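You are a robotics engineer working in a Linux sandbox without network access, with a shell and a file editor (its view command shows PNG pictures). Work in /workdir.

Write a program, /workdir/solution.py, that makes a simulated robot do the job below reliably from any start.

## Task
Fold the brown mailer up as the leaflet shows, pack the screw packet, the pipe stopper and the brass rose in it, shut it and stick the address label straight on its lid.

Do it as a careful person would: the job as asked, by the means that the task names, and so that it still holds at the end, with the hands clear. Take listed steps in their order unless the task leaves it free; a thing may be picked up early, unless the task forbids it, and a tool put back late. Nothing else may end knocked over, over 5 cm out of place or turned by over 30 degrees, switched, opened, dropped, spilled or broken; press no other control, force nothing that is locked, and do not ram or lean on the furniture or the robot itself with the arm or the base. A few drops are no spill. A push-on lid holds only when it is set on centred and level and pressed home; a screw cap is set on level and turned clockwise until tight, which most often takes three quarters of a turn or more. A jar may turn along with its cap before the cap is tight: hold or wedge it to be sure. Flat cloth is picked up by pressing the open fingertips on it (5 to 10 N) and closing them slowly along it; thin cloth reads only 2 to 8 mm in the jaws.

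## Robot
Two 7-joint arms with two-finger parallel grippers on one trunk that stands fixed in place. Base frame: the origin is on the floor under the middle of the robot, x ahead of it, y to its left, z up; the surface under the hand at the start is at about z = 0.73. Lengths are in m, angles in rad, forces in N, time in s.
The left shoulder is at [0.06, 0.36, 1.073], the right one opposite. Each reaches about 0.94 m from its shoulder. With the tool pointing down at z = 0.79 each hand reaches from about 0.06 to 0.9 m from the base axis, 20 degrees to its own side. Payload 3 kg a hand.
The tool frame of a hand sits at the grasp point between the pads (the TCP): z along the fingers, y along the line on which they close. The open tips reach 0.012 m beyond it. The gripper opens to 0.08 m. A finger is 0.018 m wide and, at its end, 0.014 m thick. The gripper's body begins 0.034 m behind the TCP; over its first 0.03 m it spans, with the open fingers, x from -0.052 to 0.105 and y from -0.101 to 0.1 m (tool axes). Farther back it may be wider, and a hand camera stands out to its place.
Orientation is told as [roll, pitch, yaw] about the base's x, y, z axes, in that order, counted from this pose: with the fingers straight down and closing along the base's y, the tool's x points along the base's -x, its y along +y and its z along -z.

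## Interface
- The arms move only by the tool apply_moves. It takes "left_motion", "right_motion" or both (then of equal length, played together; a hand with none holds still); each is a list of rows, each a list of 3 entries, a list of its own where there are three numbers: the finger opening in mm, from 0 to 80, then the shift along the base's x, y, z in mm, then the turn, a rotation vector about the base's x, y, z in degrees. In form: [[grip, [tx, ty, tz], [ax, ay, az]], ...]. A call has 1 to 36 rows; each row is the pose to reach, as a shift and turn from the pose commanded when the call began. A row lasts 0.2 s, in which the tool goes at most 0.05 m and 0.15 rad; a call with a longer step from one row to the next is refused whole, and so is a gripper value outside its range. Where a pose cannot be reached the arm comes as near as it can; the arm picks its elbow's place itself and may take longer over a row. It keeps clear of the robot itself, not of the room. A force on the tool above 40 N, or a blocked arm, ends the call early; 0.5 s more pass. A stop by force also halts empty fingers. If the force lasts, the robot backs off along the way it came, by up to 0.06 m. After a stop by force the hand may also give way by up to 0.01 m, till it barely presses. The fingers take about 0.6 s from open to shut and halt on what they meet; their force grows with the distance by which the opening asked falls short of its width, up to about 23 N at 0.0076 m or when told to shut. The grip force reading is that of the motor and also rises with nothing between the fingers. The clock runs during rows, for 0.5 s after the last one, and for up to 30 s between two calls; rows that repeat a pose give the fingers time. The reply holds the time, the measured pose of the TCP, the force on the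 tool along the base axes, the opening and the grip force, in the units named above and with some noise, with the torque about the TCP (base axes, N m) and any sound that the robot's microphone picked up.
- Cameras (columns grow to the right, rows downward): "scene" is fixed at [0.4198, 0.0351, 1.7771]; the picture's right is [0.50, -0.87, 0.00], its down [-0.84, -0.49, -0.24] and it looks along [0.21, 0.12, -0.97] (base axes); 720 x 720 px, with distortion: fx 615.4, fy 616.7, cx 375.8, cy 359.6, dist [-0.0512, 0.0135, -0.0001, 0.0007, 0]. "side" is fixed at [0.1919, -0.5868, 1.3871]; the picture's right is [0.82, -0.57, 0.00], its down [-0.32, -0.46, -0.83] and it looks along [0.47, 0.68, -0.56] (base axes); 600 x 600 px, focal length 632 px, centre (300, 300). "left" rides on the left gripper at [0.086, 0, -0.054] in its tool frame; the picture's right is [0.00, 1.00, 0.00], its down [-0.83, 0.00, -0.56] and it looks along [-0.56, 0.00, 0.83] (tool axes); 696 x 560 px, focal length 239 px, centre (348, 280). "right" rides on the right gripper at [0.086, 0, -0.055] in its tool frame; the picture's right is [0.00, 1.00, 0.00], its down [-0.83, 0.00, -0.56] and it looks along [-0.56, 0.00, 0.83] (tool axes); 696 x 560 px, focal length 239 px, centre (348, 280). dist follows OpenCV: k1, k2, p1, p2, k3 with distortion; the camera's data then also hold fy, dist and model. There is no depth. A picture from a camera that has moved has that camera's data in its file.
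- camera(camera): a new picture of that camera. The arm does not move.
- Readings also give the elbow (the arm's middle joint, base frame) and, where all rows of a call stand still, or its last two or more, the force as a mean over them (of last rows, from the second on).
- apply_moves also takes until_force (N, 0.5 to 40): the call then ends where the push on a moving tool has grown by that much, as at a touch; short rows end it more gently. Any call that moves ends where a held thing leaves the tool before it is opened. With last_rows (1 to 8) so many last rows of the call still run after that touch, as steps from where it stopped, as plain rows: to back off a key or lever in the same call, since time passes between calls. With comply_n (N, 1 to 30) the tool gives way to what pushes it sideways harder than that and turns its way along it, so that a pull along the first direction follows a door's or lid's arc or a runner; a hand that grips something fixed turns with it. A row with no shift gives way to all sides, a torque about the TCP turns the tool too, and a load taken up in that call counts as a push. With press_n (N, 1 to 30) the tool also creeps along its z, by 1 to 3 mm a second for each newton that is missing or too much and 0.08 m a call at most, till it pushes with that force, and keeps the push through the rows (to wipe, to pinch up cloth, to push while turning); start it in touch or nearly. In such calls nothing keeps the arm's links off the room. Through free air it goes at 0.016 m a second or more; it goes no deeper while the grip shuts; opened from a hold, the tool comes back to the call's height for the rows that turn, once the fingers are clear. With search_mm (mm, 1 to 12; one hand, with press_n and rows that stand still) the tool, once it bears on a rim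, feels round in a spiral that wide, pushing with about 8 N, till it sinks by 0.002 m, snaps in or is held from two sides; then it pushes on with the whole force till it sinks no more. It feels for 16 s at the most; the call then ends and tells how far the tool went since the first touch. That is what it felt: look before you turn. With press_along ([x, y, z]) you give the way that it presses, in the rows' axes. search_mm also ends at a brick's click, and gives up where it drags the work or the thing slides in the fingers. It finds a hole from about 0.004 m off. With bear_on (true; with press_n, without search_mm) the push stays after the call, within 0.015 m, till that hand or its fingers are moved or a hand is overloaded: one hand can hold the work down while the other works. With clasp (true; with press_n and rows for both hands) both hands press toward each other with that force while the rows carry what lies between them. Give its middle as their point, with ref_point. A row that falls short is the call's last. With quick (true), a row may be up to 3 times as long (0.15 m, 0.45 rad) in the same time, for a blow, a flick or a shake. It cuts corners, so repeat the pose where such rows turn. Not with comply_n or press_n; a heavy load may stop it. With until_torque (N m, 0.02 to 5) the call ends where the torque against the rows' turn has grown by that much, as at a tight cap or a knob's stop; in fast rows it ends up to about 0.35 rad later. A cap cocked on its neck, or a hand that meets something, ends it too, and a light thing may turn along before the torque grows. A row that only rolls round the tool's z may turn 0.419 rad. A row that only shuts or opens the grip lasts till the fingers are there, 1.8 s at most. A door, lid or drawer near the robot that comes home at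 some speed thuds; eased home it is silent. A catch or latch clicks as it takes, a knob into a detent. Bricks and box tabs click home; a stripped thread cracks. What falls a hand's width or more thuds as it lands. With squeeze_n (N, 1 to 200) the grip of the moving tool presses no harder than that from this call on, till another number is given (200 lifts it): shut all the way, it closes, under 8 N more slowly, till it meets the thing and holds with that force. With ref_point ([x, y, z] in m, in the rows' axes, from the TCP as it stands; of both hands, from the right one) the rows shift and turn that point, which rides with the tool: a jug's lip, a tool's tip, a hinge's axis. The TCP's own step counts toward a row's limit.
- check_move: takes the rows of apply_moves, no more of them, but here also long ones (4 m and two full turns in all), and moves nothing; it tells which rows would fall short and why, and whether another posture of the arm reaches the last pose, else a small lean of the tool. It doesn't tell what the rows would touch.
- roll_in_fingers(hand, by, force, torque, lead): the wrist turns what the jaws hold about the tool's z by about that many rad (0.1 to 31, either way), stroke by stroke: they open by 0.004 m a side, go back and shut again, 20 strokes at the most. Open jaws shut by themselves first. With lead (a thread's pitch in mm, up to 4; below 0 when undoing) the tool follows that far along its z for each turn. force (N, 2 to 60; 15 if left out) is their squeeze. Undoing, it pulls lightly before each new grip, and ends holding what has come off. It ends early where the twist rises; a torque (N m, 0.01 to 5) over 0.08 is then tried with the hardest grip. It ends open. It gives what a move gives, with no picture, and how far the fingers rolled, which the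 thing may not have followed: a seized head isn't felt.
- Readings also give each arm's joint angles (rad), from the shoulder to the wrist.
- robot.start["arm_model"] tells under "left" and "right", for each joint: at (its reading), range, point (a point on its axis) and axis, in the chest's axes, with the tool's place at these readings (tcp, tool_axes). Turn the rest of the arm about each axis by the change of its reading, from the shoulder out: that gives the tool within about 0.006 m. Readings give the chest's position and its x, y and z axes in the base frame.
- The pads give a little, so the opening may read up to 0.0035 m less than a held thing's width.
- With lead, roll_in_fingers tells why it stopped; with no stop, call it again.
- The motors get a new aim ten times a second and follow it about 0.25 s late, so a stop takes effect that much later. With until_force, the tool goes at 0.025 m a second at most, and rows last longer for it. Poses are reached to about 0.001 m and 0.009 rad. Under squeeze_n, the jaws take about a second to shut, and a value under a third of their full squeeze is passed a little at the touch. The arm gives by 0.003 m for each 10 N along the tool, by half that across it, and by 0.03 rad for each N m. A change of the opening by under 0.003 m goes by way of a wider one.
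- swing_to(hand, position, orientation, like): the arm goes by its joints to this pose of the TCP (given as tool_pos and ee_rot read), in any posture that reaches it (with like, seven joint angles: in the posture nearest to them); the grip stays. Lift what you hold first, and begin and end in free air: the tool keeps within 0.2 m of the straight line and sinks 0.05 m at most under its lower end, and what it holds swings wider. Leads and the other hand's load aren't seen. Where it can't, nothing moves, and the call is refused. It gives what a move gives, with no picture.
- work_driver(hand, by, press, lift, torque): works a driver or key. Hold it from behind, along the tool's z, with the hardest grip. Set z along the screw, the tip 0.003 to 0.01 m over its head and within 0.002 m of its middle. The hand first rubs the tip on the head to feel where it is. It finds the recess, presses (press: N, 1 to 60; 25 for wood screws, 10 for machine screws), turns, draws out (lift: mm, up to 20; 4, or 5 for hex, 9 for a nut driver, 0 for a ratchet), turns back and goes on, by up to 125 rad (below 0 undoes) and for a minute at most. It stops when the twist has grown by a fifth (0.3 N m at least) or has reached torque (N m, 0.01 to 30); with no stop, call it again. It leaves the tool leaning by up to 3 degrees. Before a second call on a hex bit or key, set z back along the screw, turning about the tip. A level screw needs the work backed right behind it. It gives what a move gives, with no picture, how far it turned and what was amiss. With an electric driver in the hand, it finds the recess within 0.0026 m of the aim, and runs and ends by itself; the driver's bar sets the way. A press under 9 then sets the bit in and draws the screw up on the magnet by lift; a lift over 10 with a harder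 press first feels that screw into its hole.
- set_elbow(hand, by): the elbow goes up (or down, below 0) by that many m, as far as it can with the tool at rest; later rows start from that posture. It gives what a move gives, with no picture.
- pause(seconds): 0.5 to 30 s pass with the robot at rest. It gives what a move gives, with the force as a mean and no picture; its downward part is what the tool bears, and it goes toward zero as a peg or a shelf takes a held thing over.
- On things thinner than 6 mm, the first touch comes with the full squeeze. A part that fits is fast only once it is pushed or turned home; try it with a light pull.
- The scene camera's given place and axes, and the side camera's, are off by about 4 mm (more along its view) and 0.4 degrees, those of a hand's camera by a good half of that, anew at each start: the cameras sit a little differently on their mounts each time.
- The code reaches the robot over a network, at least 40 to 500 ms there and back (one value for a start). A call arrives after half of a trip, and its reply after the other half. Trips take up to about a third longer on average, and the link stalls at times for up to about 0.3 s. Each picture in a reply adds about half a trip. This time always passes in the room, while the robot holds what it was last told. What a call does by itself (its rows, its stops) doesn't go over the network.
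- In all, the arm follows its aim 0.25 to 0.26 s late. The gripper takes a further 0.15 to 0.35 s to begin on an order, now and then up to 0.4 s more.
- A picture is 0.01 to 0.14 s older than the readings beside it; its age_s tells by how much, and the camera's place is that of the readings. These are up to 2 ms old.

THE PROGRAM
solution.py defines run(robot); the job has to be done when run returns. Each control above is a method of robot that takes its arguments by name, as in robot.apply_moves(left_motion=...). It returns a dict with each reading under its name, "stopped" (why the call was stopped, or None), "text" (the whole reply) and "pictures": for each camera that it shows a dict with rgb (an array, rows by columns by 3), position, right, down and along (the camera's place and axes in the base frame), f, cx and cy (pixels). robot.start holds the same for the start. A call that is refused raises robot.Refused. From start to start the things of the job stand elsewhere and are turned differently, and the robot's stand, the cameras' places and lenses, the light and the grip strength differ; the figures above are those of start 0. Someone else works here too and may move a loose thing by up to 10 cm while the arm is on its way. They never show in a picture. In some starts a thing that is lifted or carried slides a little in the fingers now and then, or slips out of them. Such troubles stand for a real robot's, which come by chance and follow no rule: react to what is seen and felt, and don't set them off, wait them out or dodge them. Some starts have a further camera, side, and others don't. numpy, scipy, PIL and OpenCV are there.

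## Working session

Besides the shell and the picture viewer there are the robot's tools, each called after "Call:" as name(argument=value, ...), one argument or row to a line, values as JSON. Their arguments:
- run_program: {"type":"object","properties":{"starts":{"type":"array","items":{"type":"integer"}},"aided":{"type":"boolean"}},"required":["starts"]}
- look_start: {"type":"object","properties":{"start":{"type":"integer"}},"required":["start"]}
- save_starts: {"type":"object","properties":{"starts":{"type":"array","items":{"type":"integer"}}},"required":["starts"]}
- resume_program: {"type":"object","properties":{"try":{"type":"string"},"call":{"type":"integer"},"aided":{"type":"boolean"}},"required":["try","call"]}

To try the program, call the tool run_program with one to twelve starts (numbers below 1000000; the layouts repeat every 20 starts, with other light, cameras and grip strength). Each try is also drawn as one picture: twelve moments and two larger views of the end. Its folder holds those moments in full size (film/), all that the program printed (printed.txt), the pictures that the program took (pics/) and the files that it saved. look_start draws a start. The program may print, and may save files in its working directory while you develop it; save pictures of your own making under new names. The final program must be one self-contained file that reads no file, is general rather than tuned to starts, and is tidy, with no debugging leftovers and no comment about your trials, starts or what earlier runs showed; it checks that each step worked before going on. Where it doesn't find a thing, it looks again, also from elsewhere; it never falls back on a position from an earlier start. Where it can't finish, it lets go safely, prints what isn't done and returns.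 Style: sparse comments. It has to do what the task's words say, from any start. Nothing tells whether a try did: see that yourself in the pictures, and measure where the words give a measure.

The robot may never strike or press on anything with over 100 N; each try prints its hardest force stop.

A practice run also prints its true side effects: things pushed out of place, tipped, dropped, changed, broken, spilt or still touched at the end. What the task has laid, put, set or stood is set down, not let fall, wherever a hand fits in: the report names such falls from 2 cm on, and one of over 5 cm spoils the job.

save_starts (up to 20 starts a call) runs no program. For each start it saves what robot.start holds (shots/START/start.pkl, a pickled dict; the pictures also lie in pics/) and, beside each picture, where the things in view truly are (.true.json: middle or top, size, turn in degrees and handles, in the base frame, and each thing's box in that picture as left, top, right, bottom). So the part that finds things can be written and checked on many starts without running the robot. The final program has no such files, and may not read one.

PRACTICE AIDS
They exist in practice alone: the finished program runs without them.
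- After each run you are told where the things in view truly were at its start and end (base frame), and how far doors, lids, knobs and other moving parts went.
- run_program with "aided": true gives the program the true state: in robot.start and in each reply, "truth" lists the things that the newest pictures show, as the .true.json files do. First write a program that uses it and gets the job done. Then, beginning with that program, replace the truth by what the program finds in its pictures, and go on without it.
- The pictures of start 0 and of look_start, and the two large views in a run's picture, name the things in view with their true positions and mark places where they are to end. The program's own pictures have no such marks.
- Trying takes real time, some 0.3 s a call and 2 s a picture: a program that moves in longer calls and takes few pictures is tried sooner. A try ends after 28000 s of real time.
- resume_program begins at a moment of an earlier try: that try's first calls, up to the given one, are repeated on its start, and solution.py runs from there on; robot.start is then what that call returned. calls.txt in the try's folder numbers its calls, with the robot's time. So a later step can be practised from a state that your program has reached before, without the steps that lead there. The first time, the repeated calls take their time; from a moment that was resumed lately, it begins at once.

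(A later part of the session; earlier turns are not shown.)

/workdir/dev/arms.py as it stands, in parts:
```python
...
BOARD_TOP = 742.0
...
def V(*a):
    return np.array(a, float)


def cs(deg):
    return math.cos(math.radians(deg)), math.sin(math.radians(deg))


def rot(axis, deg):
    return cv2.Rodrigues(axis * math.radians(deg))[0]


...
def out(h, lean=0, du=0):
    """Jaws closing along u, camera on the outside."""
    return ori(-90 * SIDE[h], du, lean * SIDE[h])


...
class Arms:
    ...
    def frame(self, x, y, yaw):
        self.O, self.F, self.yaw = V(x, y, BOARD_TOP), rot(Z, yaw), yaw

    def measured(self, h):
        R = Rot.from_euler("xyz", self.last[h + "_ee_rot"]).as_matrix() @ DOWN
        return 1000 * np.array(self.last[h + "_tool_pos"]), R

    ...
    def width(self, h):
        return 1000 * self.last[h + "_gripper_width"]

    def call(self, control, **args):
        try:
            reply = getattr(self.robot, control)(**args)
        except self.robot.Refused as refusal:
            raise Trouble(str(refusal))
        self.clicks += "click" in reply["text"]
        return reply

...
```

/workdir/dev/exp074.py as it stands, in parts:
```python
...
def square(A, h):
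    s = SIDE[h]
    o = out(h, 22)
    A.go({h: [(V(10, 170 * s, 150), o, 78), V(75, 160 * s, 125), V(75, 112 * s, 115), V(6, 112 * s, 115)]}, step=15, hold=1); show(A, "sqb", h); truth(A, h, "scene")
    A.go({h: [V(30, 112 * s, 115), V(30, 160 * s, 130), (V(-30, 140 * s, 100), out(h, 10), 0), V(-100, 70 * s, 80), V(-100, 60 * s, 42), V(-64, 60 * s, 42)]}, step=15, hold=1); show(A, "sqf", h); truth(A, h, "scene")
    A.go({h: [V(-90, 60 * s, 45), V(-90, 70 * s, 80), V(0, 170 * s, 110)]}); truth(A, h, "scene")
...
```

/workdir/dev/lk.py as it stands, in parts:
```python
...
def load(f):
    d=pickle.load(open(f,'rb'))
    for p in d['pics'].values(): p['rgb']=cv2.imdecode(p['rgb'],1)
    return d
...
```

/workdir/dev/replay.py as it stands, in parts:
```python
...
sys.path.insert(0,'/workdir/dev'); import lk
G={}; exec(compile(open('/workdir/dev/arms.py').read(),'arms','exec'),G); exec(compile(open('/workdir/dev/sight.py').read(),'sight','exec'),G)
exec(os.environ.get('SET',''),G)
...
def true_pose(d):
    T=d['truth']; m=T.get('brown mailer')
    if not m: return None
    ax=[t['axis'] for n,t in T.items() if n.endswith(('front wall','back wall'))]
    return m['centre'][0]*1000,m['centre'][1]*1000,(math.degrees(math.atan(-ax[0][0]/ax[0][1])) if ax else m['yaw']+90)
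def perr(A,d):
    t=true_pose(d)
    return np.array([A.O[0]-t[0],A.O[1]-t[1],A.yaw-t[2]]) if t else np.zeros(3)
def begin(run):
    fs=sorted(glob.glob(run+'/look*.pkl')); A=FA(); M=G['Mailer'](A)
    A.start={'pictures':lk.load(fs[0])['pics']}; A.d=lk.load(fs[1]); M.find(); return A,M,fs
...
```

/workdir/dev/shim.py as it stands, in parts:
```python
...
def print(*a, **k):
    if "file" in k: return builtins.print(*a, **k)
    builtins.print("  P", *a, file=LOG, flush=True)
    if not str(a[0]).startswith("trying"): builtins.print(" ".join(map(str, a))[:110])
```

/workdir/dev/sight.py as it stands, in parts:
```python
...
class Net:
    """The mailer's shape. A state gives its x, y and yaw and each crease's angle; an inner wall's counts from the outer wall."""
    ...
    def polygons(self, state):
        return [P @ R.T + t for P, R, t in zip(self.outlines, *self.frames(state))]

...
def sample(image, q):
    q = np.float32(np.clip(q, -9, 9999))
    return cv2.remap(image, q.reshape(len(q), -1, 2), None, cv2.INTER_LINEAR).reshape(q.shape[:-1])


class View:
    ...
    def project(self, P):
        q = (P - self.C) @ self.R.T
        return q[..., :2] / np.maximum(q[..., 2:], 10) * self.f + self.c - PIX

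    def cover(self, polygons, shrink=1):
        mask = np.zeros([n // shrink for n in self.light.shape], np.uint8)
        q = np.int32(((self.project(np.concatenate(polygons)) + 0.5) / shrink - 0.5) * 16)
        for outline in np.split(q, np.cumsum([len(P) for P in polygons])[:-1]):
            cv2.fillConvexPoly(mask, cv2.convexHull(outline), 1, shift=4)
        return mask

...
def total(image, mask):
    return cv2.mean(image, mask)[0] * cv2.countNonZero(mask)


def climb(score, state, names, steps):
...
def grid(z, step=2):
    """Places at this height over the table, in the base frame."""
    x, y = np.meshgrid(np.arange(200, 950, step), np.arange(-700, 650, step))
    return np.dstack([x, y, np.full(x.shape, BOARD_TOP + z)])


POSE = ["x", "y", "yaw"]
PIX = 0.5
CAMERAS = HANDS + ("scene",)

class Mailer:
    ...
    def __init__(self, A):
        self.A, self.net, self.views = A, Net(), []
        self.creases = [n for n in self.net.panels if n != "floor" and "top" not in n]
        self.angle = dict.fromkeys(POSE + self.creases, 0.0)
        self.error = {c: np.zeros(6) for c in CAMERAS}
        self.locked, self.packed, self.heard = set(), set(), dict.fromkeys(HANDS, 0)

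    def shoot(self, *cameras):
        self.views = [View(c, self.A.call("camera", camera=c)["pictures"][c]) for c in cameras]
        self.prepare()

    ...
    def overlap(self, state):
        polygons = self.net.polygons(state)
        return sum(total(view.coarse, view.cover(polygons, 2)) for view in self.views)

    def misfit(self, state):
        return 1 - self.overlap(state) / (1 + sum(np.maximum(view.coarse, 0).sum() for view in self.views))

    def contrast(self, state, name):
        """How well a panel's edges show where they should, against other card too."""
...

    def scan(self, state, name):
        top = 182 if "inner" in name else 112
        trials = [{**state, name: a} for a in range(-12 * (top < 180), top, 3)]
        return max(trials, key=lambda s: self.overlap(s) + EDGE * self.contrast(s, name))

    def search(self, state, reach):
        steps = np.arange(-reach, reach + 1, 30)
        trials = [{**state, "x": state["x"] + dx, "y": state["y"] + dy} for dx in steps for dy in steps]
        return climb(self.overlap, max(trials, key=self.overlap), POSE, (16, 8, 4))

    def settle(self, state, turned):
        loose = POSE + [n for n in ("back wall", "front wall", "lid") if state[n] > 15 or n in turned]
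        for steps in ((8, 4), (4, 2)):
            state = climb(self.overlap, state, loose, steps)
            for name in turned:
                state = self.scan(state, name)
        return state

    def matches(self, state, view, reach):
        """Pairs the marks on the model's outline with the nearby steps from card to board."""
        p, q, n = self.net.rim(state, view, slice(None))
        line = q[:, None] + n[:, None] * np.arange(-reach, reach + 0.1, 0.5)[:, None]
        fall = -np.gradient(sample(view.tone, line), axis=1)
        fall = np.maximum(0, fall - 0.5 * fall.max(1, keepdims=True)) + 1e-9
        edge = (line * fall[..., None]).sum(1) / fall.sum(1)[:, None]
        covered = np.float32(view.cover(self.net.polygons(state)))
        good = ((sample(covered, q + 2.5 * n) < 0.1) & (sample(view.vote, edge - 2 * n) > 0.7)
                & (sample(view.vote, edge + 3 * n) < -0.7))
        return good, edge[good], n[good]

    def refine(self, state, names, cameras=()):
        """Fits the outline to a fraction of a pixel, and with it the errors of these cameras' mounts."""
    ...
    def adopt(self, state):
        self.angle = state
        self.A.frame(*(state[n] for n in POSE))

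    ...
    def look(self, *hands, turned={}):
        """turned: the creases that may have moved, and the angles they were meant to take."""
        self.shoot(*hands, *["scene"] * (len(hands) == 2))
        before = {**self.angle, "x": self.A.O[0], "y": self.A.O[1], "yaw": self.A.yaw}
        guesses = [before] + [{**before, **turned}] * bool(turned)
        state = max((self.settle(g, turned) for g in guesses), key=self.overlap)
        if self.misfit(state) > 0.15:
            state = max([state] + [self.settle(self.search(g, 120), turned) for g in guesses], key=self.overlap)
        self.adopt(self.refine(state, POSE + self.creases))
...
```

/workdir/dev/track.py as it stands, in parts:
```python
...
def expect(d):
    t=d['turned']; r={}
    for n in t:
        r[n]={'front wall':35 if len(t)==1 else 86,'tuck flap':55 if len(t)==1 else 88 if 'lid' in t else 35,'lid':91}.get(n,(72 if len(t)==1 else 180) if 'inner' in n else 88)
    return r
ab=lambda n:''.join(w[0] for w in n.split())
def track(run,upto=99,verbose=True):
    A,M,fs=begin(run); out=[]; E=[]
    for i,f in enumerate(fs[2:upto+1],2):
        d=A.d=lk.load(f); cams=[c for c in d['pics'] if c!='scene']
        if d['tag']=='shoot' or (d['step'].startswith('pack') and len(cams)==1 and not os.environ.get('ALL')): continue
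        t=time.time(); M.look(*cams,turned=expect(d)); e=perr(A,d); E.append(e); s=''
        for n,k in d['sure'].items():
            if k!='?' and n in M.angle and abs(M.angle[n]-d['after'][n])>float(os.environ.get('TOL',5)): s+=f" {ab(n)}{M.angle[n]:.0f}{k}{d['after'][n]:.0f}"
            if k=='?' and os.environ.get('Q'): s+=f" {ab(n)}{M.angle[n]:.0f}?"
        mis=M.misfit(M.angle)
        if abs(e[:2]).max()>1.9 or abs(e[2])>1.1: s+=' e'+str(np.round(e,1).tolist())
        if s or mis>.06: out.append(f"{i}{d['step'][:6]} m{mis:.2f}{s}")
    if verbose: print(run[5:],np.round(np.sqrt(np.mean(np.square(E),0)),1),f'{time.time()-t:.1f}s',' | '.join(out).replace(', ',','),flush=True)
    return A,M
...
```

View /workdir/dev/a.png

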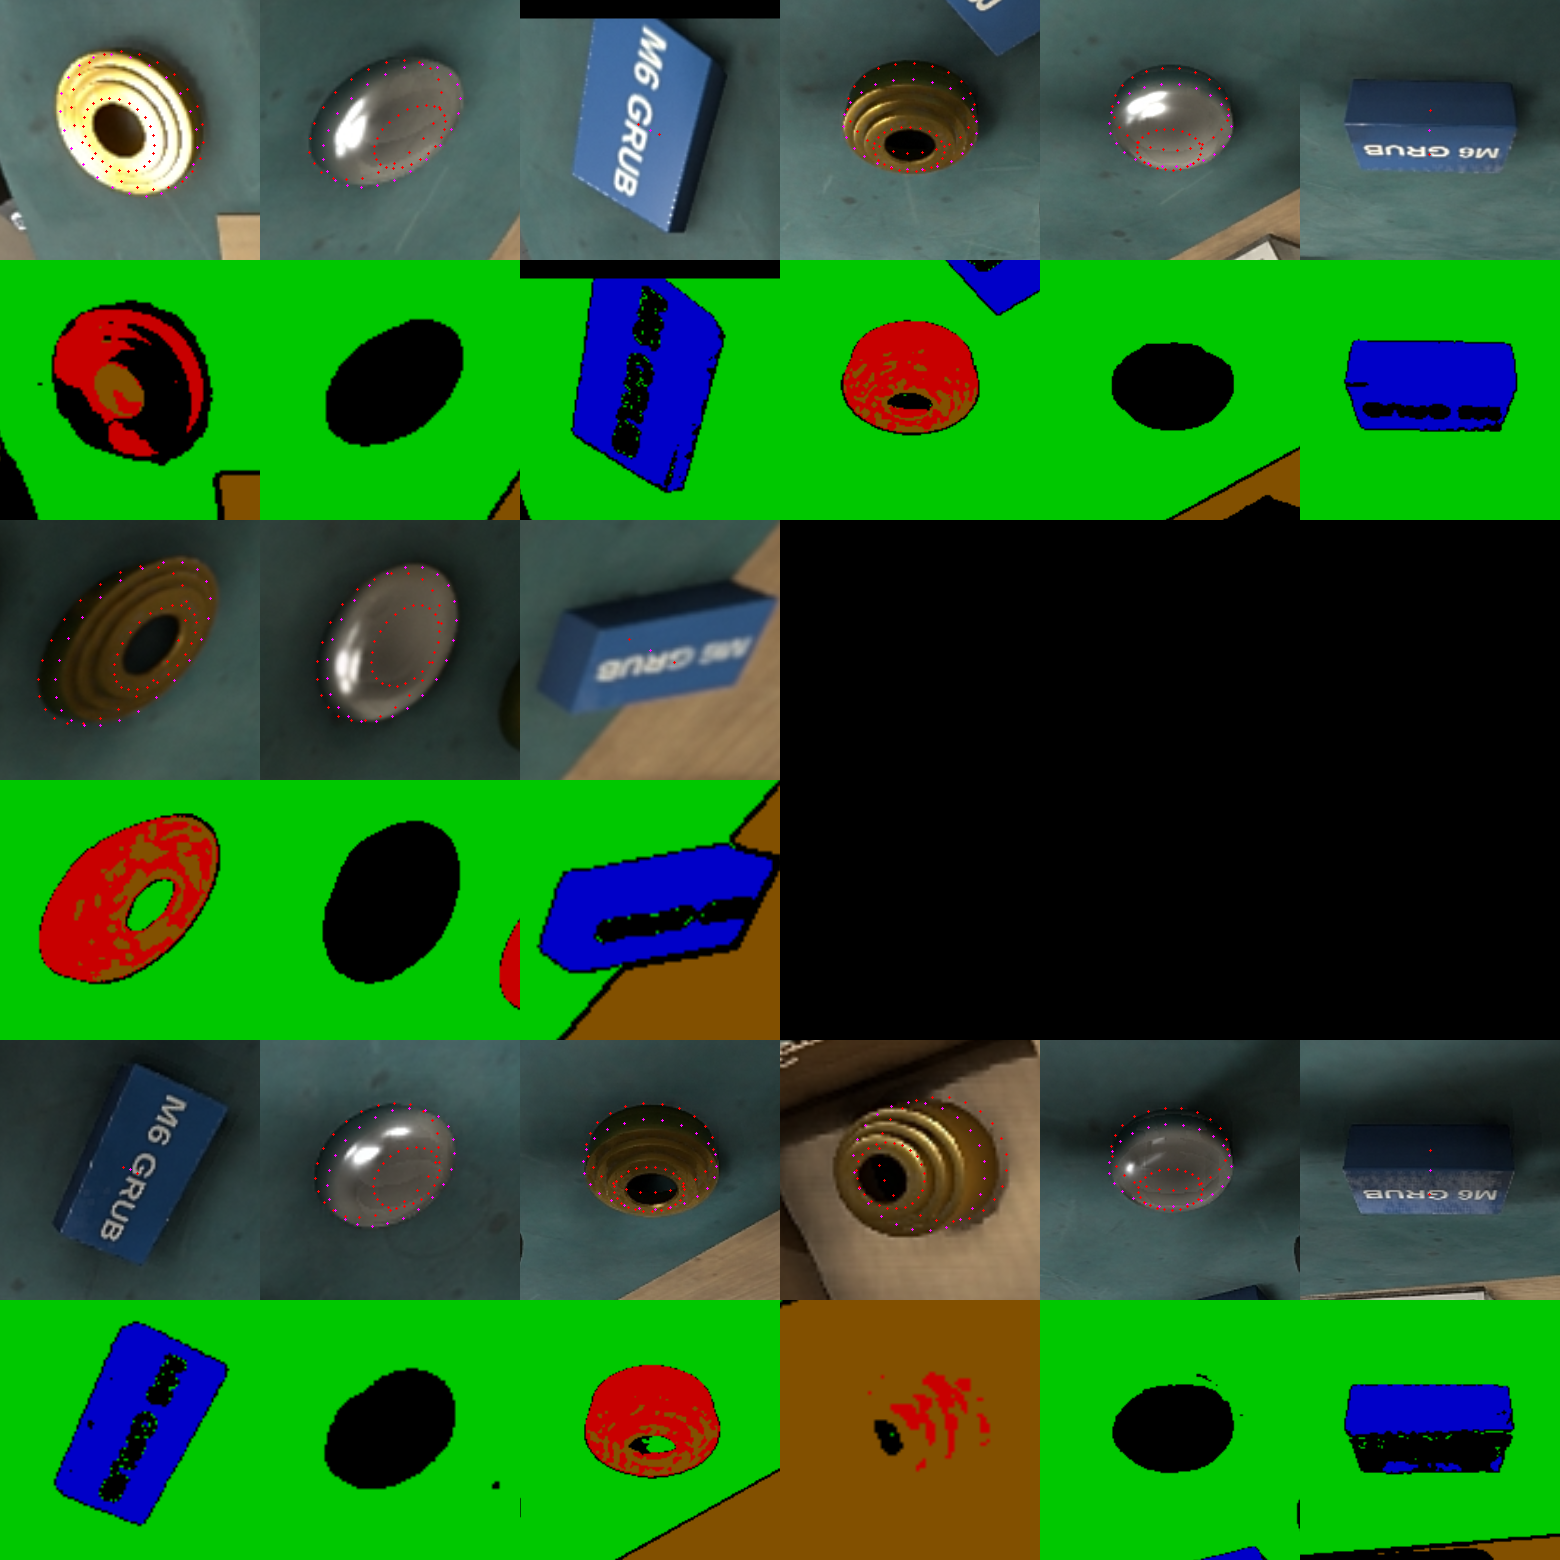

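```bash
cd /workdir && export OMP_NUM_THREADS=1 OPENBLAS_NUM_THREADS=1 && python3 - <<'E'
s=open('dev/sight.py').read()
a=s.index("    def scan(self"); b=s.index("    def search(self")
s=s[:a]+'''    def merit(self, state, names):
        return self.overlap(state) + 4 * sum(self.contrast(state, name) for name in names)

    def scan(self, state, name, likely, span):
        low, high = (0, 181) if "inner" in name else (-12, 113)
        angles = [a for a in likely + np.arange(-span, span + 1, 3) if low <= a <= high] or [likely]
        merit = lambda a: self.merit({**state, name: a}, [name]) - 3 * min(abs(a - likely), 20)
        return {**state, name: max(angles, key=merit)}

'''+s[b:]
a=s.index("    def settle(self"); b=s.index("    def matches(self")
s=s[:a]+'''    def settle(self, guess, loose, turned):
        state = guess
        for steps in ((8, 4), (4, 2)):
            state = climb(self.overlap, state, POSE, steps)
            for name in loose:
                state = self.scan(state, name, guess[name], 180 if name in turned else 24)
        return state

'''+s[b:]
a=s.index("        guesses = [before]")
s=s[:a]+'''        leaning = [n for n in ("back wall", "lid", "front wall") if len(hands) == 2 and n not in turned]
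        loose, guesses = list(turned) + leaning, [{**before, **turned}] + [before] * bool(turned)
        best = lambda states: max(states, key=lambda s: self.merit(s, turned))
        state = best([self.settle(g, loose, turned) for g in guesses])
        if self.misfit(state) > 0.12:
            state = best([state] + [self.settle(self.search(g, 120), loose, turned) for g in guesses])
        fine = self.refine(state, POSE + self.creases)
        self.adopt({**state, **{n: fine[n] for n in POSE + loose}})

    def side_holds(self, h):
        if self.angle[h + " outer wall"] > 82 and self.heard[h] >= 3:
            self.locked.add(h)
            self.angle.update({h + " front ear": 89, h + " back ear": 89, h + " outer wall": 90, h + " inner wall": 180})
        return h in self.locked

    def locate(self, view, vote, shape, turns):
        """Where a thing of this shape best covers the pixels that vote for it, if it is there at all."""
        P = grid(shape[:, 2].mean())
        flat = sample(vote, view.project(P))
        spot = cv2.blur(flat, (15, 15)) - cv2.blur(np.maximum(flat, 0), (45, 45))
        near = (P[..., :2] > self.board.min(0)[:2] - 20).all(2) & (P[..., :2] < self.board.max(0)[:2] + 20).all(2)
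        x, y, _ = P[near][spot[near].argmax()]
        body = lambda s, k=1: shape * (k, k, 1) @ rot(Z, s["yaw"]).T + V(s["x"], s["y"], BOARD_TOP)
        score = lambda s: total(vote, view.cover([body(s)]))
        rough = [climb(score, {"x": x, "y": y, "yaw": yaw}, POSE[:2], (8, 4)) for yaw in turns]
        s = climb(score, max(rough, key=score), POSE[:2 + (len(turns) > 1)], (8, 4, 2, 1, 0.5))
        area, mask = cv2.contourArea(cv2.convexHull(np.float32(view.project(body(s))))), view.cover([body(s)])
        around = total(np.maximum(vote, 0), view.cover([body(s, 1.5)]) & ~mask)
        self.dbg = score(s) / area, around / area
        if score(s) > 0.3 * area and around < 0.3 * area:
            vote[mask > 0] = 0
            return self.A.F.T @ (V(s["x"], s["y"], BOARD_TOP) - self.A.O), s["yaw"] - self.A.yaw, mask

    def items(self):
        """The places of the items in the left hand's newest picture, and the packet's turn."""
        view, found = next(v for v in self.views if v.name == "left"), {}
        free = cv2.dilate(view.cover(self.net.polygons(self.angle)) | view.cover(self.A.gripper("left")), np.ones((7, 7))) == 0
        blue, yellow = view.blue > 0.2, (view.blue < -0.3) & ~view.card
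        warm, grey = yellow | view.card, ~(view.board | view.card | blue | yellow)
        inside = view.over_board
        for name, yes, no in (("screw packet", blue, view.board | warm),
                              ("brass rose", yellow | warm & inside, view.board | blue),
                              ("pipe stopper", grey & inside, ~grey & inside)):
            turns = range(0, 180, 30) if name == "screw packet" else [0]
            seen = self.locate(view, (np.float32(yes) - no) * free, SHAPES[name], turns)
            self.D[name] = self.dbg
            if seen:
                free &= cv2.dilate(seen[2], np.ones((5, 5))) == 0
                found[name] = seen[0], seen[1] if len(turns) > 1 else None
        return found

    def label(self, z):
        """The label's place and turn in the right hand's newest picture, if it lies level at this height."""
        view = next(v for v in self.views if v.name == "right")
        white = ~view.board & ~view.card & (view.light > 0.4)
        vote = np.float32(white * 1.7 - 0.7) * (view.cover(self.A.gripper("right")) == 0)
        seen = self.locate(view, vote, block(22, 40, z, z), (-30, 0, 30))
        return seen and (seen[0] + Z * z, seen[1])
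'''
s=s.replace('''POSE = ["x", "y", "yaw"]
PIX = 0.5
''','''def block(x, y, low, high):
    return V(*[(i * x, j * y, z) for i in (-1, 1) for j in (-1, 1) for z in (low, high)])


def lathe(*rings):
    return V(*[(r * cs(a)[0], r * cs(a)[1], z) for r, z in rings for a in range(0, 360, 20)])


# The stopper's foot mirrors the board, so that only its dome shows.
SHAPES = {"screw packet": block(26, 17, 0, 17), "brass rose": lathe((23, 0), (23, 7), (13, 17)),
          "pipe stopper": lathe((21, 8), (18, 12.5), (10, 16.5))}
POSE = ["x", "y", "yaw"]
''').replace("self.c - PIX","self.c - 0.5").replace("self.A, self.net, self.views = A, Net(), []","self.A, self.net, self.views, self.D = A, Net(), [], {}")
open('dev/sight.py','w').write(s)
s=open('dev/arms.py').read()
s=s.replace('''    def call(self''','''    def gripper(self, h):
        """The corners of the body and the fingers, in the base frame."""
        (p, R), g = self.measured(h), self.width(h) / 2
        finger = V(*[(x, g + y, z) for x in (-11, 11) for y, z in ((-2, 14), (17, 14), (29, -34), (-2, -34))])
        body = V(*[(x, y, z) for x in (-20, 20) for y in (-101, 101) for z in (-33, -70)])
        return [part @ R.T + p for part in (finger, finger * (1, -1, 1), body)]

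    def call(self''')
open('dev/arms.py','w').write(s)
s=open('dev/track.py').read()
s=s.replace("""        if d['tag']=='shoot' or (d['step'].startswith('pack') and len(cams)==1 and not os.environ.get('ALL')): continue
        t=time.time(); M.look(*cams,turned=expect(d)); e=perr(A,d); E.append(e); s=''
""","""        t=time.time(); s=''
        if d['tag']=='shoot': M.shoot(*cams)
        else: M.look(*cams,turned=expect(d))
        loc=lambda t:A.F.T@(np.array(t['centre'])*1000-A.O)
        if 'left' in cams and (len(cams)==1 or i==3):
            I=M.items()
            for n in G['SHAPES']:
                tr=d['truth'].get(n); tr=tr if tr and abs(loc(tr)[1])>90 else None; w=d['step'].startswith('pack') and (d['tag']=='look' or n in d['step'])
                if n in I and not tr: s+=f" FALSE {ab(n)}{np.round(I[n][0][:2])}{np.round(M.D[n],2)}"
                elif n in I:
                    e=np.r_[(I[n][0]-loc(tr))[:2],0 if I[n][1] is None else (I[n][1]+A.yaw-tr['yaw']+90)%180-90]
                    if w: IE.append(e)
                    if abs(e).max()>(2.6 if w else 8): s+=f" {ab(n)}{np.round(e).astype(int).tolist()}"
                elif tr and w: s+=f" MISS {ab(n)}{np.round(M.D[n],2)}"
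        if 'right' in cams and (d['step'].startswith(('stick','shut')) or i==3):
            tr=d['truth'].get('address label')
            for z in (75,61):
                L=M.label(z); there=tr and abs(loc(tr)[2]-z)<5
                if L and there: s+=f" L{z}{np.round(np.r_[(L[0]-loc(tr))[:2],L[1]+A.yaw-tr['yaw']-90],1).tolist()}"
                elif L and not (tr and tr['tilt']<10): s+=f" L{z}FALSE{np.round(L[0])}"
                elif there: s+=f" L{z}MISS{np.round(M.dbg,2)}"
        if d['tag']=='shoot':
            if s: out.append(f"{i}sh{s}")
            continue
        e=perr(A,d); E.append(e)
        for h in ('left','right'):
            M.heard[h]=3
            if d['after'][h+' outer wall']>82: M.side_holds(h)
""").replace("out=[]; E=[]","out=[]; E=[]; IE=[np.zeros(3)]").replace("f'{time.time()-t:.1f}s'","np.round(np.sqrt(np.mean(np.square(IE),0)),1)").replace("n in M.angle and abs","n in M.angle and not ('ear' in n and d['after'][n]<0) and abs")
open('dev/track.py','w').write(s)
E
time TOL=6 python3 dev/track.py runs/081_start*
```

```text
081_start42 [1.4 0.8 0.3] [0.5 1.3 0.7] 3crease m0.01 L75[-1.5,0.0,0.0] | 4raise_ m0.00 e[-0.1,2.6,-0.5] | 15pack b m0.01 MISS br[0.15 0.  ] tf35=24 e[-2.4,0.3,0.0] | 17pack p m0.01 tf35=24 e[-2.8,0.6,-0.1] | 19pack s m0.01 tf35=24 e[-2.7,0.6,0.1] | 20sh FALSE ps[ 121. -252.][1.16 0.2 ] | 21sh FALSE ps[ 191. -332.][0.41 0.06] | 25shut m0.01 L75[-2.5,0.6,-0.5] l85~92 | 26sh L75[-1.0,0.0,-0.5] | 28stick_ m0.01 L61[-0.6,-2.0,1.0] l85~92
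081_start41 [0.8 0.5 0.3] [0.8 0.8 1. ] 3crease m0.00 L75[-141.9,13.7,12.2] | 17pack b m0.01 tf10=23 | 18sh ps[-5,9,0] | 19pack p m0.00 tf10=23 | 21pack s m0.00 tf10=23 | 26shut m0.01 L75MISS[1.03 0.41] | 27stick_ m0.01 L75MISS[1.03 0.43] | 28stick_ m0.01 L75MISS[1.04 0.43] l85~93 | 29stick_ m0.01 L75MISS[1.03 0.41] l84~91
081_start43 [1.4 0.7 0.3] [1.5 1.2 0.8] 3crease m0.01 L75[-160.9,14.2,1.5] | 10lock_s m0.03 ps[-9,2,0] | 12lock_s m0.00 e[-1.9,-0.1,-0.0] | 15pack b m0.01 MISS ps[0. 0.] e[-2.4,0.3,0.6] | 17pack p m0.00 MISS ps[0. 0.] e[-2.1,0.5,0.5] | 19pack s m0.00 e[-2.7,0.6,0.5] | 22pack s m0.00 e[-2.7,0.8,0.6] | 27shut m0.00 L75[-147.5,15.6,4.0] l85~92 | 28sh L75[-2.0,-0.9,0.0] L61FALSE[  41. -290.   61.] | 29stick_ m0.00 L75[-150.1,13.7,1.8] | 30sh L75[0.0,0.0,0.0] | 31stick_ m0.01 L75[-125.9,-87.8,45.8] | 32sh L75[122.0,104.0,14.2] | 33stick_ m0.01 L75[-125.7,-86.5,45.8]
081_start48 [0.8 0.7 0.3] [0.7 0.5 0.8] 3crease m0.01 L75[-161.9,14.7,3.2] | 15pack b m0.01 MISS br[0. 0.] | 16sh ps[110,-277,0] | 18sh sp[-227,-282,20] | 24shut m0.01 L75MISS[0.98 0.33] l82~90 | 25sh L75[2.0,-1.0,-0.2] | 27stick_ m0.00 L61[-125.1,-275.7,8.0] l85~92
081_start51 [0.9 0.6 0.3] [0. 0. 0.] 3crease m0.02 L75[-126.2,92.7,3.2] | 11lock_s m0.04 liw176=110 | 12lock_s m0.02 ps[-133,-192,0] liw176=110 | 17lock_s m0.03 riw7=0 | 18lock_s m0.00 riw7~0
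081_start53 [0.7 0.5 0.3] [0.9 0.8 0.8] 3crease m0.01 L75[-167.9,15.5,3.5] | 16pack b m0.01 tf38=22 | 18pack p m0.01 tf38=22 | 20pack s m0.01 tf38=22 | 21sh FALSE ps[  12. -350.][0.34 0.1 ] | 23pack s m0.00 tf38=22 | 24sh FALSE ps[  96. -231.][0.77 0.05] | 28shut m0.01 L75[0.1,-1.5,-0.2] | 29sh L75[0.5,-1.0,0.2] | 31stick_ m0.01 L61[0.1,-2.5,0.8] l87~94
081_start54 [1.  0.6 0.3] [0.7 1.  0.5] 3crease m0.01 L75[-1.0,-0.5,0.0] | 13lock_s m0.01 ps[-8,0,0] | 18pack b m0.01 MISS ps[0. 0.] e[-2.4,-0.0,0.5] | 20pack p m0.00 MISS ps[0. 0.] e[-1.9,0.6,0.5] | 27shut m0.01 L75[-0.5,-1.0,0.0] l85~92 | 28sh L75[1.0,-0.0,-0.5] | 30stick_ m0.01 L61[-0.0,-2.0,1.0] l86~92
081_start55 [0.6 0.5 0.3] [0.4 0.8 0.6] 3crease m0.00 L75[-148.9,16.9,1.0] | 19sh ps[-11,14,0] | 27shut m0.01 L75MISS[1.02 0.33] | 28sh L75[0.5,-1.0,0.2] | 29sh L75MISS[1.02 0.4 ]
081_start57 [1.1 1.  0.3] [1.2 1.2 0.4] 3crease m0.01 L75[-167.4,10.6,32.5] | 16pack b m0.01 e[-2.4,1.5,0.4] | 17sh ps[-17,7,0] | 18pack p m0.00 e[-2.3,1.5,0.5] | 20pack s m0.00 e[-2.2,1.4,0.4] | 21sh FALSE ps[ -52. -297.][0.38 0.19] | 25shut m0.00 L75[-150.5,-1.1,10.8] l85~92 | 26sh L75[-0.0,0.5,-0.5] | 28stick_ m0.01 L61[0.0,-2.0,-0.5] l85~92
081_start59 [1.  0.4 0.2] [0.5 0.8 0.9] 3crease m0.00 L75[-0.5,-0.5,0.2] | 17pack b m0.02 tf42=27 | 19pack p m0.00 tf42=27 | 20sh sp[-285,-250,44] | 21pack s m0.01 tf42=27 | 26shut m0.01 L75[-0.5,-1.0,0.0] | 27shut m0.01 L75MISS[0.94 0.38] l6~-0 | 28shut m0.00 L75MISS[0.93 0.4 ] l86~94 | 29sh L75[0.0,0.0,0.2] | 31stick_ m0.01 L61[-1.1,-3.5,-0.2]
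real	7m20.895s
user	13m57.239s
sys	0m2.046s
```

```bash
cd /workdir && export OMP_NUM_THREADS=1 OPENBLAS_NUM_THREADS=1 && python3 - <<'E'
s=open('dev/sight.py').read()
s=s.replace("- 3 * min(abs(a - likely), 20)","- min(6 * abs(a - likely), 60)")
s=s.replace("sample(covered, q + 2.5 * n) < 0.1","sample(covered, q + 1.3 * n) < 0.3")
s=s.replace("white = ~view.board & ~view.card & (view.light > 0.4)","white = ~view.board & ~view.card & (view.light > 0.4) & view.over_board")
s=s.replace("def locate(self, view, vote, shape, turns):","def locate(self, view, vote, shape, turns, around, reach):")
s=s.replace("""        near = (P[..., :2] > self.board.min(0)[:2] - 20).all(2) & (P[..., :2] < self.board.max(0)[:2] + 20).all(2)
""","""        near = np.linalg.norm(P - self.A.O - self.A.F @ around, axis=2) < reach
""")
s=s.replace("""        around = total(np.maximum(vote, 0), view.cover([body(s, 1.5)]) & ~mask)
        self.dbg = score(s) / area, around / area
        if score(s) > 0.3 * area and around < 0.3 * area:
            vote[mask > 0] = 0
""","""        beyond = total(np.maximum(vote, 0), view.cover([body(s, 1.5)]) & ~mask)
        self.dbg = score(s) / area, beyond / area
        if score(s) > 0.4 * area and beyond < 0.3 * area:
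""")
s=s.replace("def items(self):","def items(self, around=V(100, 300, 0), reach=330):").replace("SHAPES[name], turns)","SHAPES[name], turns, around, reach)")
s=s.replace("def label(self, z):","def label(self, around, reach):").replace("if it lies level at this height","if it lies level near this place").replace("""block(22, 40, z, z), (-30, 0, 30))
        return seen and (seen[0] + Z * z, seen[1])""","""block(22, 40, around[2], around[2]), (-30, 0, 30), around, reach)
        return seen and (seen[0] + Z * around[2], seen[1])""")
open('dev/sight.py','w').write(s)
s=open('dev/track.py').read()
s=s.replace("L=M.label(z)","L=M.label(np.array([50,-300 if z==75 else -22,z]),200 if z==75 else 70)")
s=s.replace("        if d['tag']=='shoot': M.shoot(*cams)\n","""        if d['tag']=='shoot': M.shoot(*cams)
        elif os.environ.get('FAST') and not d['step'].startswith(('shut','stick')):
            M.shoot(*cams); M.adopt({**M.angle,**{n:v for n,v in d['after'].items() if n in M.angle},**dict(zip(G['POSE'],true_pose(d) or d['was']))})
""")
s=s.replace("if abs(e).max()>(2.6 if w else 8)","if abs(e).max()>(2.6 if w else 20)")
s=s.replace("s+=f\" MISS {ab(n)}{np.round(M.D[n],2)}\"","s+=f\" MISS {ab(n)}{np.round(M.D[n],2)}@{np.round(M.views[0].project(np.array(tr['centre'])*1000))}\"")
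s=s.replace("and not ('ear' in n","and 'tuck' not in n and not ('ear' in n").replace("float(os.environ.get('TOL',5))","float(os.environ.get('TOL',5))-3*(n=='lid')")
open('dev/track.py','w').write(s)
E
time FAST=1 TOL=6 python3 dev/track.py runs/081_start* runs/080_start{6,36}
```

```text
081_start42 [0.2 0.2 0.1] [0.5 1.3 0.8] 3crease m0.01 L75[-1.5,0.0,0.0] | 15pack b m0.01 MISS br[0.15 0.  ]@[441. 352.] | 25shut m0.01 L75[-2.5,0.6,-0.5] l86~92 | 26sh L75[-1.0,0.0,-0.5] | 28stick_ m0.01 L61[-0.6,-2.0,1.0] l85~92
081_start41 [0.4 0.1 0.2] [0.8 0.8 1. ] 3crease m0.01 L75[0.5,-0.5,0.0] | 26shut m0.01 L75[-0.0,0.5,0.5] l85~91 | 27stick_ m0.01 L75MISS[0.3  0.04] l85~91 | 28stick_ m0.01 L75MISS[0.29 0.03] l85~93 | 29stick_ m0.01 L75MISS[0.32 0.04] l85~91
081_start48 [0.1 0.2 0.1] [0.8 0.4 0.8] 3crease m0.02 L75[0.5,-1.5,0.5] | 15pack b m0.01 MISS br[0. 0.]@[458. 411.] | 16sh ps[110,-274,0] | 24shut m0.00 L75[0.5,-1.5,0.5] l86~90 | 25sh L75[2.0,-1.0,-0.2] | 27stick_ m0.00 L61[1.5,-3.5,0.5] l86~92
081_start43 [0.4 0.4 0.1] [1.6 1.  0.9] 3crease m0.02 L75[-1.0,-1.5,-0.2] | 15pack b m0.02 MISS ps[0.01 0.04]@[321. 485.] | 17pack p m0.01 MISS ps[0.02 0.05]@[322. 487.] | 27shut m0.00 L75[-0.5,-0.5,0.0] l86~92 | 28sh L75[-2.0,-0.4,3.5] | 29stick_ m0.00 L75[-0.5,-0.5,-0.5] l85~90 | 30sh L75[0.0,0.0,0.0] | 31stick_ m0.01 L75[-1.0,-0.5,-0.2] l86~90 | 32sh L75[-0.0,-1.0,0.0] | 33stick_ m0.01 L75[-1.0,-0.5,0.0] l86~90
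081_start51 [0. 0. 0.] [0. 0. 0.] 3crease m0.03 L75MISS[0. 0.] | 12lock_s m0.01 ps[-132,-193,0]
081_start53 [0.3 0.2 0. ] [0.9 0.8 0.8] 3crease m0.02 L75[0.5,-1.5,0.2] | 28shut m0.01 L75[0.1,-1.5,-0.2] l87~92 | 29sh L75[0.5,-1.0,0.2] | 31stick_ m0.01 L61[0.6,-2.5,1.0] l84~94
081_start54 [0.2 0.2 0.1] [0.7 1.  1.1] 3crease m0.02 L75[-1.0,-0.5,0.0] | 18pack b m0.02 MISS ps[0.01 0.03]@[325. 507.] | 20pack p m0.02 MISS ps[0.   0.04]@[324. 507.] | 22pack s m0.02 sp[-1,1,3] | 27shut m0.01 L75[-0.5,-1.0,0.0] l86~92 | 28sh L75[1.0,-0.0,-0.5] | 30stick_ m0.01 L61[-0.0,-2.0,-0.5] l86~92
081_start55 [0.1 0.1 0.1] [0.4 0.9 0.7] 3crease m0.01 L75[0.5,-0.5,0.0] | 27shut m0.00 L75MISS[0.06 0.  ] l86~91 | 28sh L75[0.5,-1.0,1.5] | 29sh L75MISS[0. 0.]
081_start57 [0.1 0.2 0. ] [1.2 1.2 0.6] 3crease m0.01 L75[-1.0,0.5,0.0] | 25shut m0.00 L75[-1.0,0.5,-0.5] l85~92 | 26sh L75[-0.0,0.5,-0.5] | 28stick_ m0.01 L61[0.0,-2.0,-0.5] l85~92
081_start59 [0.3 0.2 0.1] [0.5 0.8 0.9] 3crease m0.01 L75[-0.5,-0.5,0.2] | 26shut m0.01 L75[-0.5,-1.0,0.0] | 27shut m0.01 L75[-0.5,-1.0,-0.2] l6~-0 | 28shut m0.00 L75[-0.5,-1.0,-0.2] l87~94 | 29sh L75[-0.0,-0.5,0.2] | 31stick_ m0.01 L61[-1.1,-1.5,0.0] l87~92
080_start6 [0.7 0.2 0.2] [0.6 0.9 1.1] 3crease m0.01 L75[-1.5,-0.5,0.0] | 12lock_s m0.04 br[-9,-203,0] | 13lock_s m0.03 liw180=98 | 14lock_s m0.12 liw180=98 | 15lock_s m0.27 liw180=98 | 16lock_s m0.06 liw180=98 | 17lock_s m0.05 liw180=98 | 18lock_s m0.12 liw180=98 | 19lock_s m0.04 liw180=98 | 20lock_s m0.03 liw180=99 riw180=96 | 21pack b m0.01 riw180=96 | 23pack p m0.00 riw180=96 | 25pack s m0.00 riw180=96 | 27pack s m0.01 liw180=98 riw180=96 | 28fold_w m0.01 liw180=99 riw180=97 | 29fold_w m0.01 liw180=100 riw180=97 | 30shut m0.01 L75[-1.5,-0.5,0.0] liw180=100 riw180=97 l5~0 | 31shut m0.01 L75[-1.0,-0.5,-0.2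] liw180=101 riw180=98 e[-3.2,0.9,0.4] | 32shut m0.01 L75[-1.0,-0.5,-0.2] liw180=101 riw180=98
080_start36 [0.1 0.2 0. ] [0.7 1.  0.3] 3crease m0.02 L75[0.0,0.0,0.0] | 11lock_s m0.04 liw180=91 | 12lock_s m0.11 liw180=91 | 13lock_s m0.25 liw180=91 | 14lock_s m0.05 liw180=91 | 15lock_s m0.05 liw180=91 | 16lock_s m0.11 liw180=91 | 17lock_s m0.04 liw180=91 | 18lock_s m0.03 liw180=91 riw180=90 | 19pack b m0.00 MISS sp[0.36 0.  ]@[309. 243.] MISS br[0.06 0.  ]@[314. 496.] riw180=90 | 21pack p m0.00 MISS sp[0.38 0.  ]@[308. 244.] riw180=90 | 23pack s m0.00 MISS sp[0.36 0.  ]@[308. 242.] riw180=90 | 25pack s m0.01 liw180=91 riw180=90 | 26pack s m0.00 MISS sp[0.37 0.  ]@[312. 241.] riw180=90 | 28pack s m0.01 liw180=91 riw180=90 | 29fold_w m0.02 liw180=92 riw180=91 | 30fold_w m0.01 liw180=93 riw180=92 | 31shut m0.01 L75[-0.5,-0.5,0.2] riw180=92 | 32shut m0.01 L75[-0.5,0.0,0.0] liw180=94 | 33shut m0.01 L75[-0.5,0.0,-0.2] liw180=94
real	2m56.446s
user	5m18.622s
sys	0m2.189s
```

```bash
cd /workdir && export OMP_NUM_THREADS=1 OPENBLAS_NUM_THREADS=1 && cat > /tmp/c.py <<'E'
import sys; sys.path.insert(0,'/workdir/dev')
from track import *
for run,i in (('081_start57',25),('081_start42',25)):
    A,M,fs=begin('runs/'+run); d=A.d=lk.load(fs[i]); M.shoot('left','right','scene')
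    s={**M.angle,**{n:v for n,v in d['after'].items() if n in M.angle},**dict(zip(G['POSE'],true_pose(d))),'tuck flap':88}
    print({ab(n):round(v) for n,v in s.items()})
    for l in range(76,98,3): t={**s,'lid':l}; print(l,round(M.overlap(t)),round(4*M.contrast(t,'lid')),end=' | ')
    r=M.refine(s,G['POSE']+M.creases); print({ab(n):round(v) for n,v in r.items()})
E
python3 /tmp/c.py
```

```text
{'x': 518, 'y': 0, 'fw': 89, 'bw': 91, 'l': 92, 'tf': 88, 'lfe': 89, 'lbe': 90, 'llw': 91, 'low': 90, 'liw': 179, 'rfe': 89, 'rbe': 90, 'rlw': 90, 'row': 90, 'riw': 179}
76 7805 370 | 79 7888 393 | 82 7936 459 | 85 7952 567 | 88 7957 671 | 91 7957 667 | 94 7957 632 | 97 7957 387 | {'x': 518, 'y': 0, 'fw': 83, 'bw': 91, 'l': 86, 'tf': 87, 'lfe': 89, 'lbe': 88, 'llw': 91, 'low': 89, 'liw': 179, 'rfe': 89, 'rbe': 90, 'rlw': 90, 'row': 89, 'riw': 179}
{'x': 564, 'y': 2, 'fw': 84, 'bw': 91, 'l': 92, 'tf': 88, 'lfe': 89, 'lbe': 89, 'llw': 89, 'low': 90, 'liw': 179, 'rfe': 89, 'rbe': 89, 'rlw': 89, 'row': 90, 'riw': 179}
76 7423 393 | 79 7515 483 | 82 7584 556 | 85 7627 625 | 88 7633 676 | 91 7633 677 | 94 7633 632 | 97 7633 391 | {'x': 564, 'y': 2, 'fw': 83, 'bw': 91, 'l': 86, 'tf': 88, 'lfe': 89, 'lbe': 89, 'llw': 89, 'low': 89, 'liw': 179, 'rfe': 89, 'rbe': 89, 'rlw': 89, 'row': 89, 'riw': 179}
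```

```bash
cd /workdir && python3 - <<'E'
s=open('dev/sight.py').read()
s=s.replace("""        fine = self.refine(state, POSE + self.creases)
        self.adopt({**state, **{n: fine[n] for n in POSE + loose}})""","""        fine = self.refine(state, POSE + [n for n in self.creases if n != "lid" or state[n] < 60])
        self.adopt({**state, **{n: fine[n] for n in POSE + loose}})""")
s=s.replace("blue, yellow = view.blue > 0.2,","blue, yellow = view.blue > 0.14,").replace('("screw packet", blue, view.board | warm)','("screw packet", blue, view.board & (view.blue < 0.08) | warm)')
open('dev/sight.py','w').write(s)
E
for d in runs/081_start*; do echo "== ${d##*t} $(grep raise_walls $d/moves.txt | grep look | tail -1 | grep -o '[bf]w~[0-9]*' | tr '\n' ' ')"; grep -A1 '^fold_ear:415' $d/moves.txt | grep -v '^--' | python3 -c "
import sys,re
L=[l for l in sys.stdin]
for i in range(0,len(L),2):
    o=''
    for l in L[i:i+2]:
        m=re.search(r'\|([LR]) (\S+) d\S+ (F\S+)',l); o+=' '+(m[1]+m[3] if m else 'JAM')
    print(o,end=' |')
print()"; done; grep -B6 -A3 '! fold_ear' runs/081_start57/moves.txt | cut -c1-230
```

```text
== 41 bw~87 fw~85 
 LF[0,1,-1] LF[-1,0,0] | LF[-4,26,9] JAM | LF[0,0,0] LF[-1,1,1] | LF[0,0,0] LF[1,-1,-1] | RF[1,-1,0] RF[0,0,0] | RF[1,-2,0] RF[1,-1,-1] |
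== 42 bw~85 fw~85 
 LF[1,2,0] LF[0,0,1] | LF[1,1,2] LF[1,0,0] | RF[0,0,-1] RF[0,-1,0] | RF[0,-1,0] RF[0,0,0] |
== 43 bw~85 fw~87 
 LF[-1,0,0] LF[-1,1,0] | LF[0,2,0] LF[1,0,0] | RF[1,-1,0] RF[0,0,0] | RF[0,-2,-1] RF[1,0,0] |
== 48 bw~83 fw~88 
 LF[0,1,0] LF[0,1,0] | LF[0,1,0] LF[0,0,1] | RF[0,-1,0] RF[0,0,0] | RF[0,-1,0] RF[2,-1,-1] |
== 51 bw~86 fw~86 
 LF[0,0,0] LF[-1,1,0] | LF[0,2,0] LF[0,1,0] | RF[0,-1,0] RF[0,-1,2] | RF[1,-1,0] RF[-1,0,0] |
== 53 bw~86 fw~84 
 LF[0,1,0] LF[-1,0,1] | LF[0,1,1] LF[0,1,0] | RF[0,-1,0] RF[0,0,1] | RF[0,-1,1] RF[1,0,0] |
== 54 bw~84 fw~86 
 LF[1,0,0] LF[0,0,0] | LF[0,1,1] LF[0,1,0] | RF[0,0,0] RF[0,0,1] | RF[1,-2,0] RF[1,0,1] |
== 55 bw~85 fw~87 
 LF[0,1,0] LF[0,0,0] | LF[0,2,1] LF[1,0,0] | RF[0,-1,0] RF[0,0,-1] | RF[0,-1,0] RF[1,0,0] |
== 57 bw~85 fw~87 
 LF[-1,2,0] LF[-1,0,0] | LF[-3,22,7] JAM | LF[0,0,0] LF[0,0,0] | LF[0,0,2] LF[0,1,0] | RF[1,-1,0] RF[0,0,0] | RF[-1,-2,0] RF[1,0,0] |
== 59 bw~84 fw~86 
 LF[0,1,0] LF[-1,0,0] | LF[1,1,0] LF[1,0,1] | RF[1,-1,-1] RF[-1,-1,0] | RF[0,-1,1] RF[0,0,1] |
fold_ear:412 t166 c0 |L [25.7,132.1,12.9] d[0,-1,0] F[0,1,0] w80 e1.11 q2.1,-1.5,0.6,-0.2 |r [-0.2,-161.4,4.5] d[0,-1,-9] F[-2,-3,26] w70
fold_ear:415 t171 c0 |L [-0.0,57.4,30.8] d[0,0,0] F[-1,2,0] w52 e1.15 q2.0,-1.6,0.9,1.4 |r [-0.1,-161.2,4.5] d[-1,-1,-9] F[-1,-2,25] w70
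fold_ear:416 t174 c0 |L [29.5,24.7,29.6] d[1,0,0] F[-1,0,0] w52 e1.14 q1.8,-1.6,1.0,1.6 |r [0.1,-161.1,4.5] d[-1,-1,-9] F[0,-1,24] w70
fold_ear:418 t180 c0 |L [-0.1,124.1,89.8] d[0,1,0] F[0,1,0] w52 e1.19 q2.0,-1.3,1.1,0.9 |r [0.2,-161.0,4.5] d[-1,-1,-9] F[-1,-2,24] w70
fold_ear:414 t183 c0 |L [-79.8,117.6,8.8] d[-1,1,1] F[0,0,1] w0 e1.16 q2.3,-1.7,0.9,1.0 |r [0.3,-160.9,4.5] d[-1,-1,-9] F[-1,-1,26] w70
fold_ear:415 t188 c0 |L [-11.1,99.5,27.2] d[-2,-6,-1] F[-3,22,7] w0 e1.16 q2.0,-1.5,1.0,1.5 |r [1.3,-164.5,4.7] d[-2,2,-9] F[1,-8,24] w70
  ! fold_ear:416 stopped in row 5 (left hand): the force on the tool passed its limit at 43 N (the readings are from after the stop); the commanded pose is now the measured one [[-7, 93, 27]]
fold_ear:416 t189 c0 |L [-6.8,92.8,27.2] d[0,0,0] F[1,0,0] w14 e1.15 q2.0,-1.5,1.0,1.6 |r [1.3,-168.7,4.9] d[0,0,0] F[0,-1,1] w70 stops so far: 1, the hardest at 43 N stopped in row 5 (left hand): the force on the tool passed its 
  P trying again: stopped in row 5 (left hand): the force on the tool passed its limit at 43 N (the readings are from after the stop); the commanded pose is now the measured one
back_out:225 t192 c0 |L [-12.5,93.9,74.6] d[0,-1,-1] F[0,0,1] w28 e1.19 q2.1,-1.4,1.1,1.6 |r [2.1,-168.3,4.8] d[-1,0,0] F[-1,-1,5] w70 stops so far: 1, the hardest at 43 N
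```

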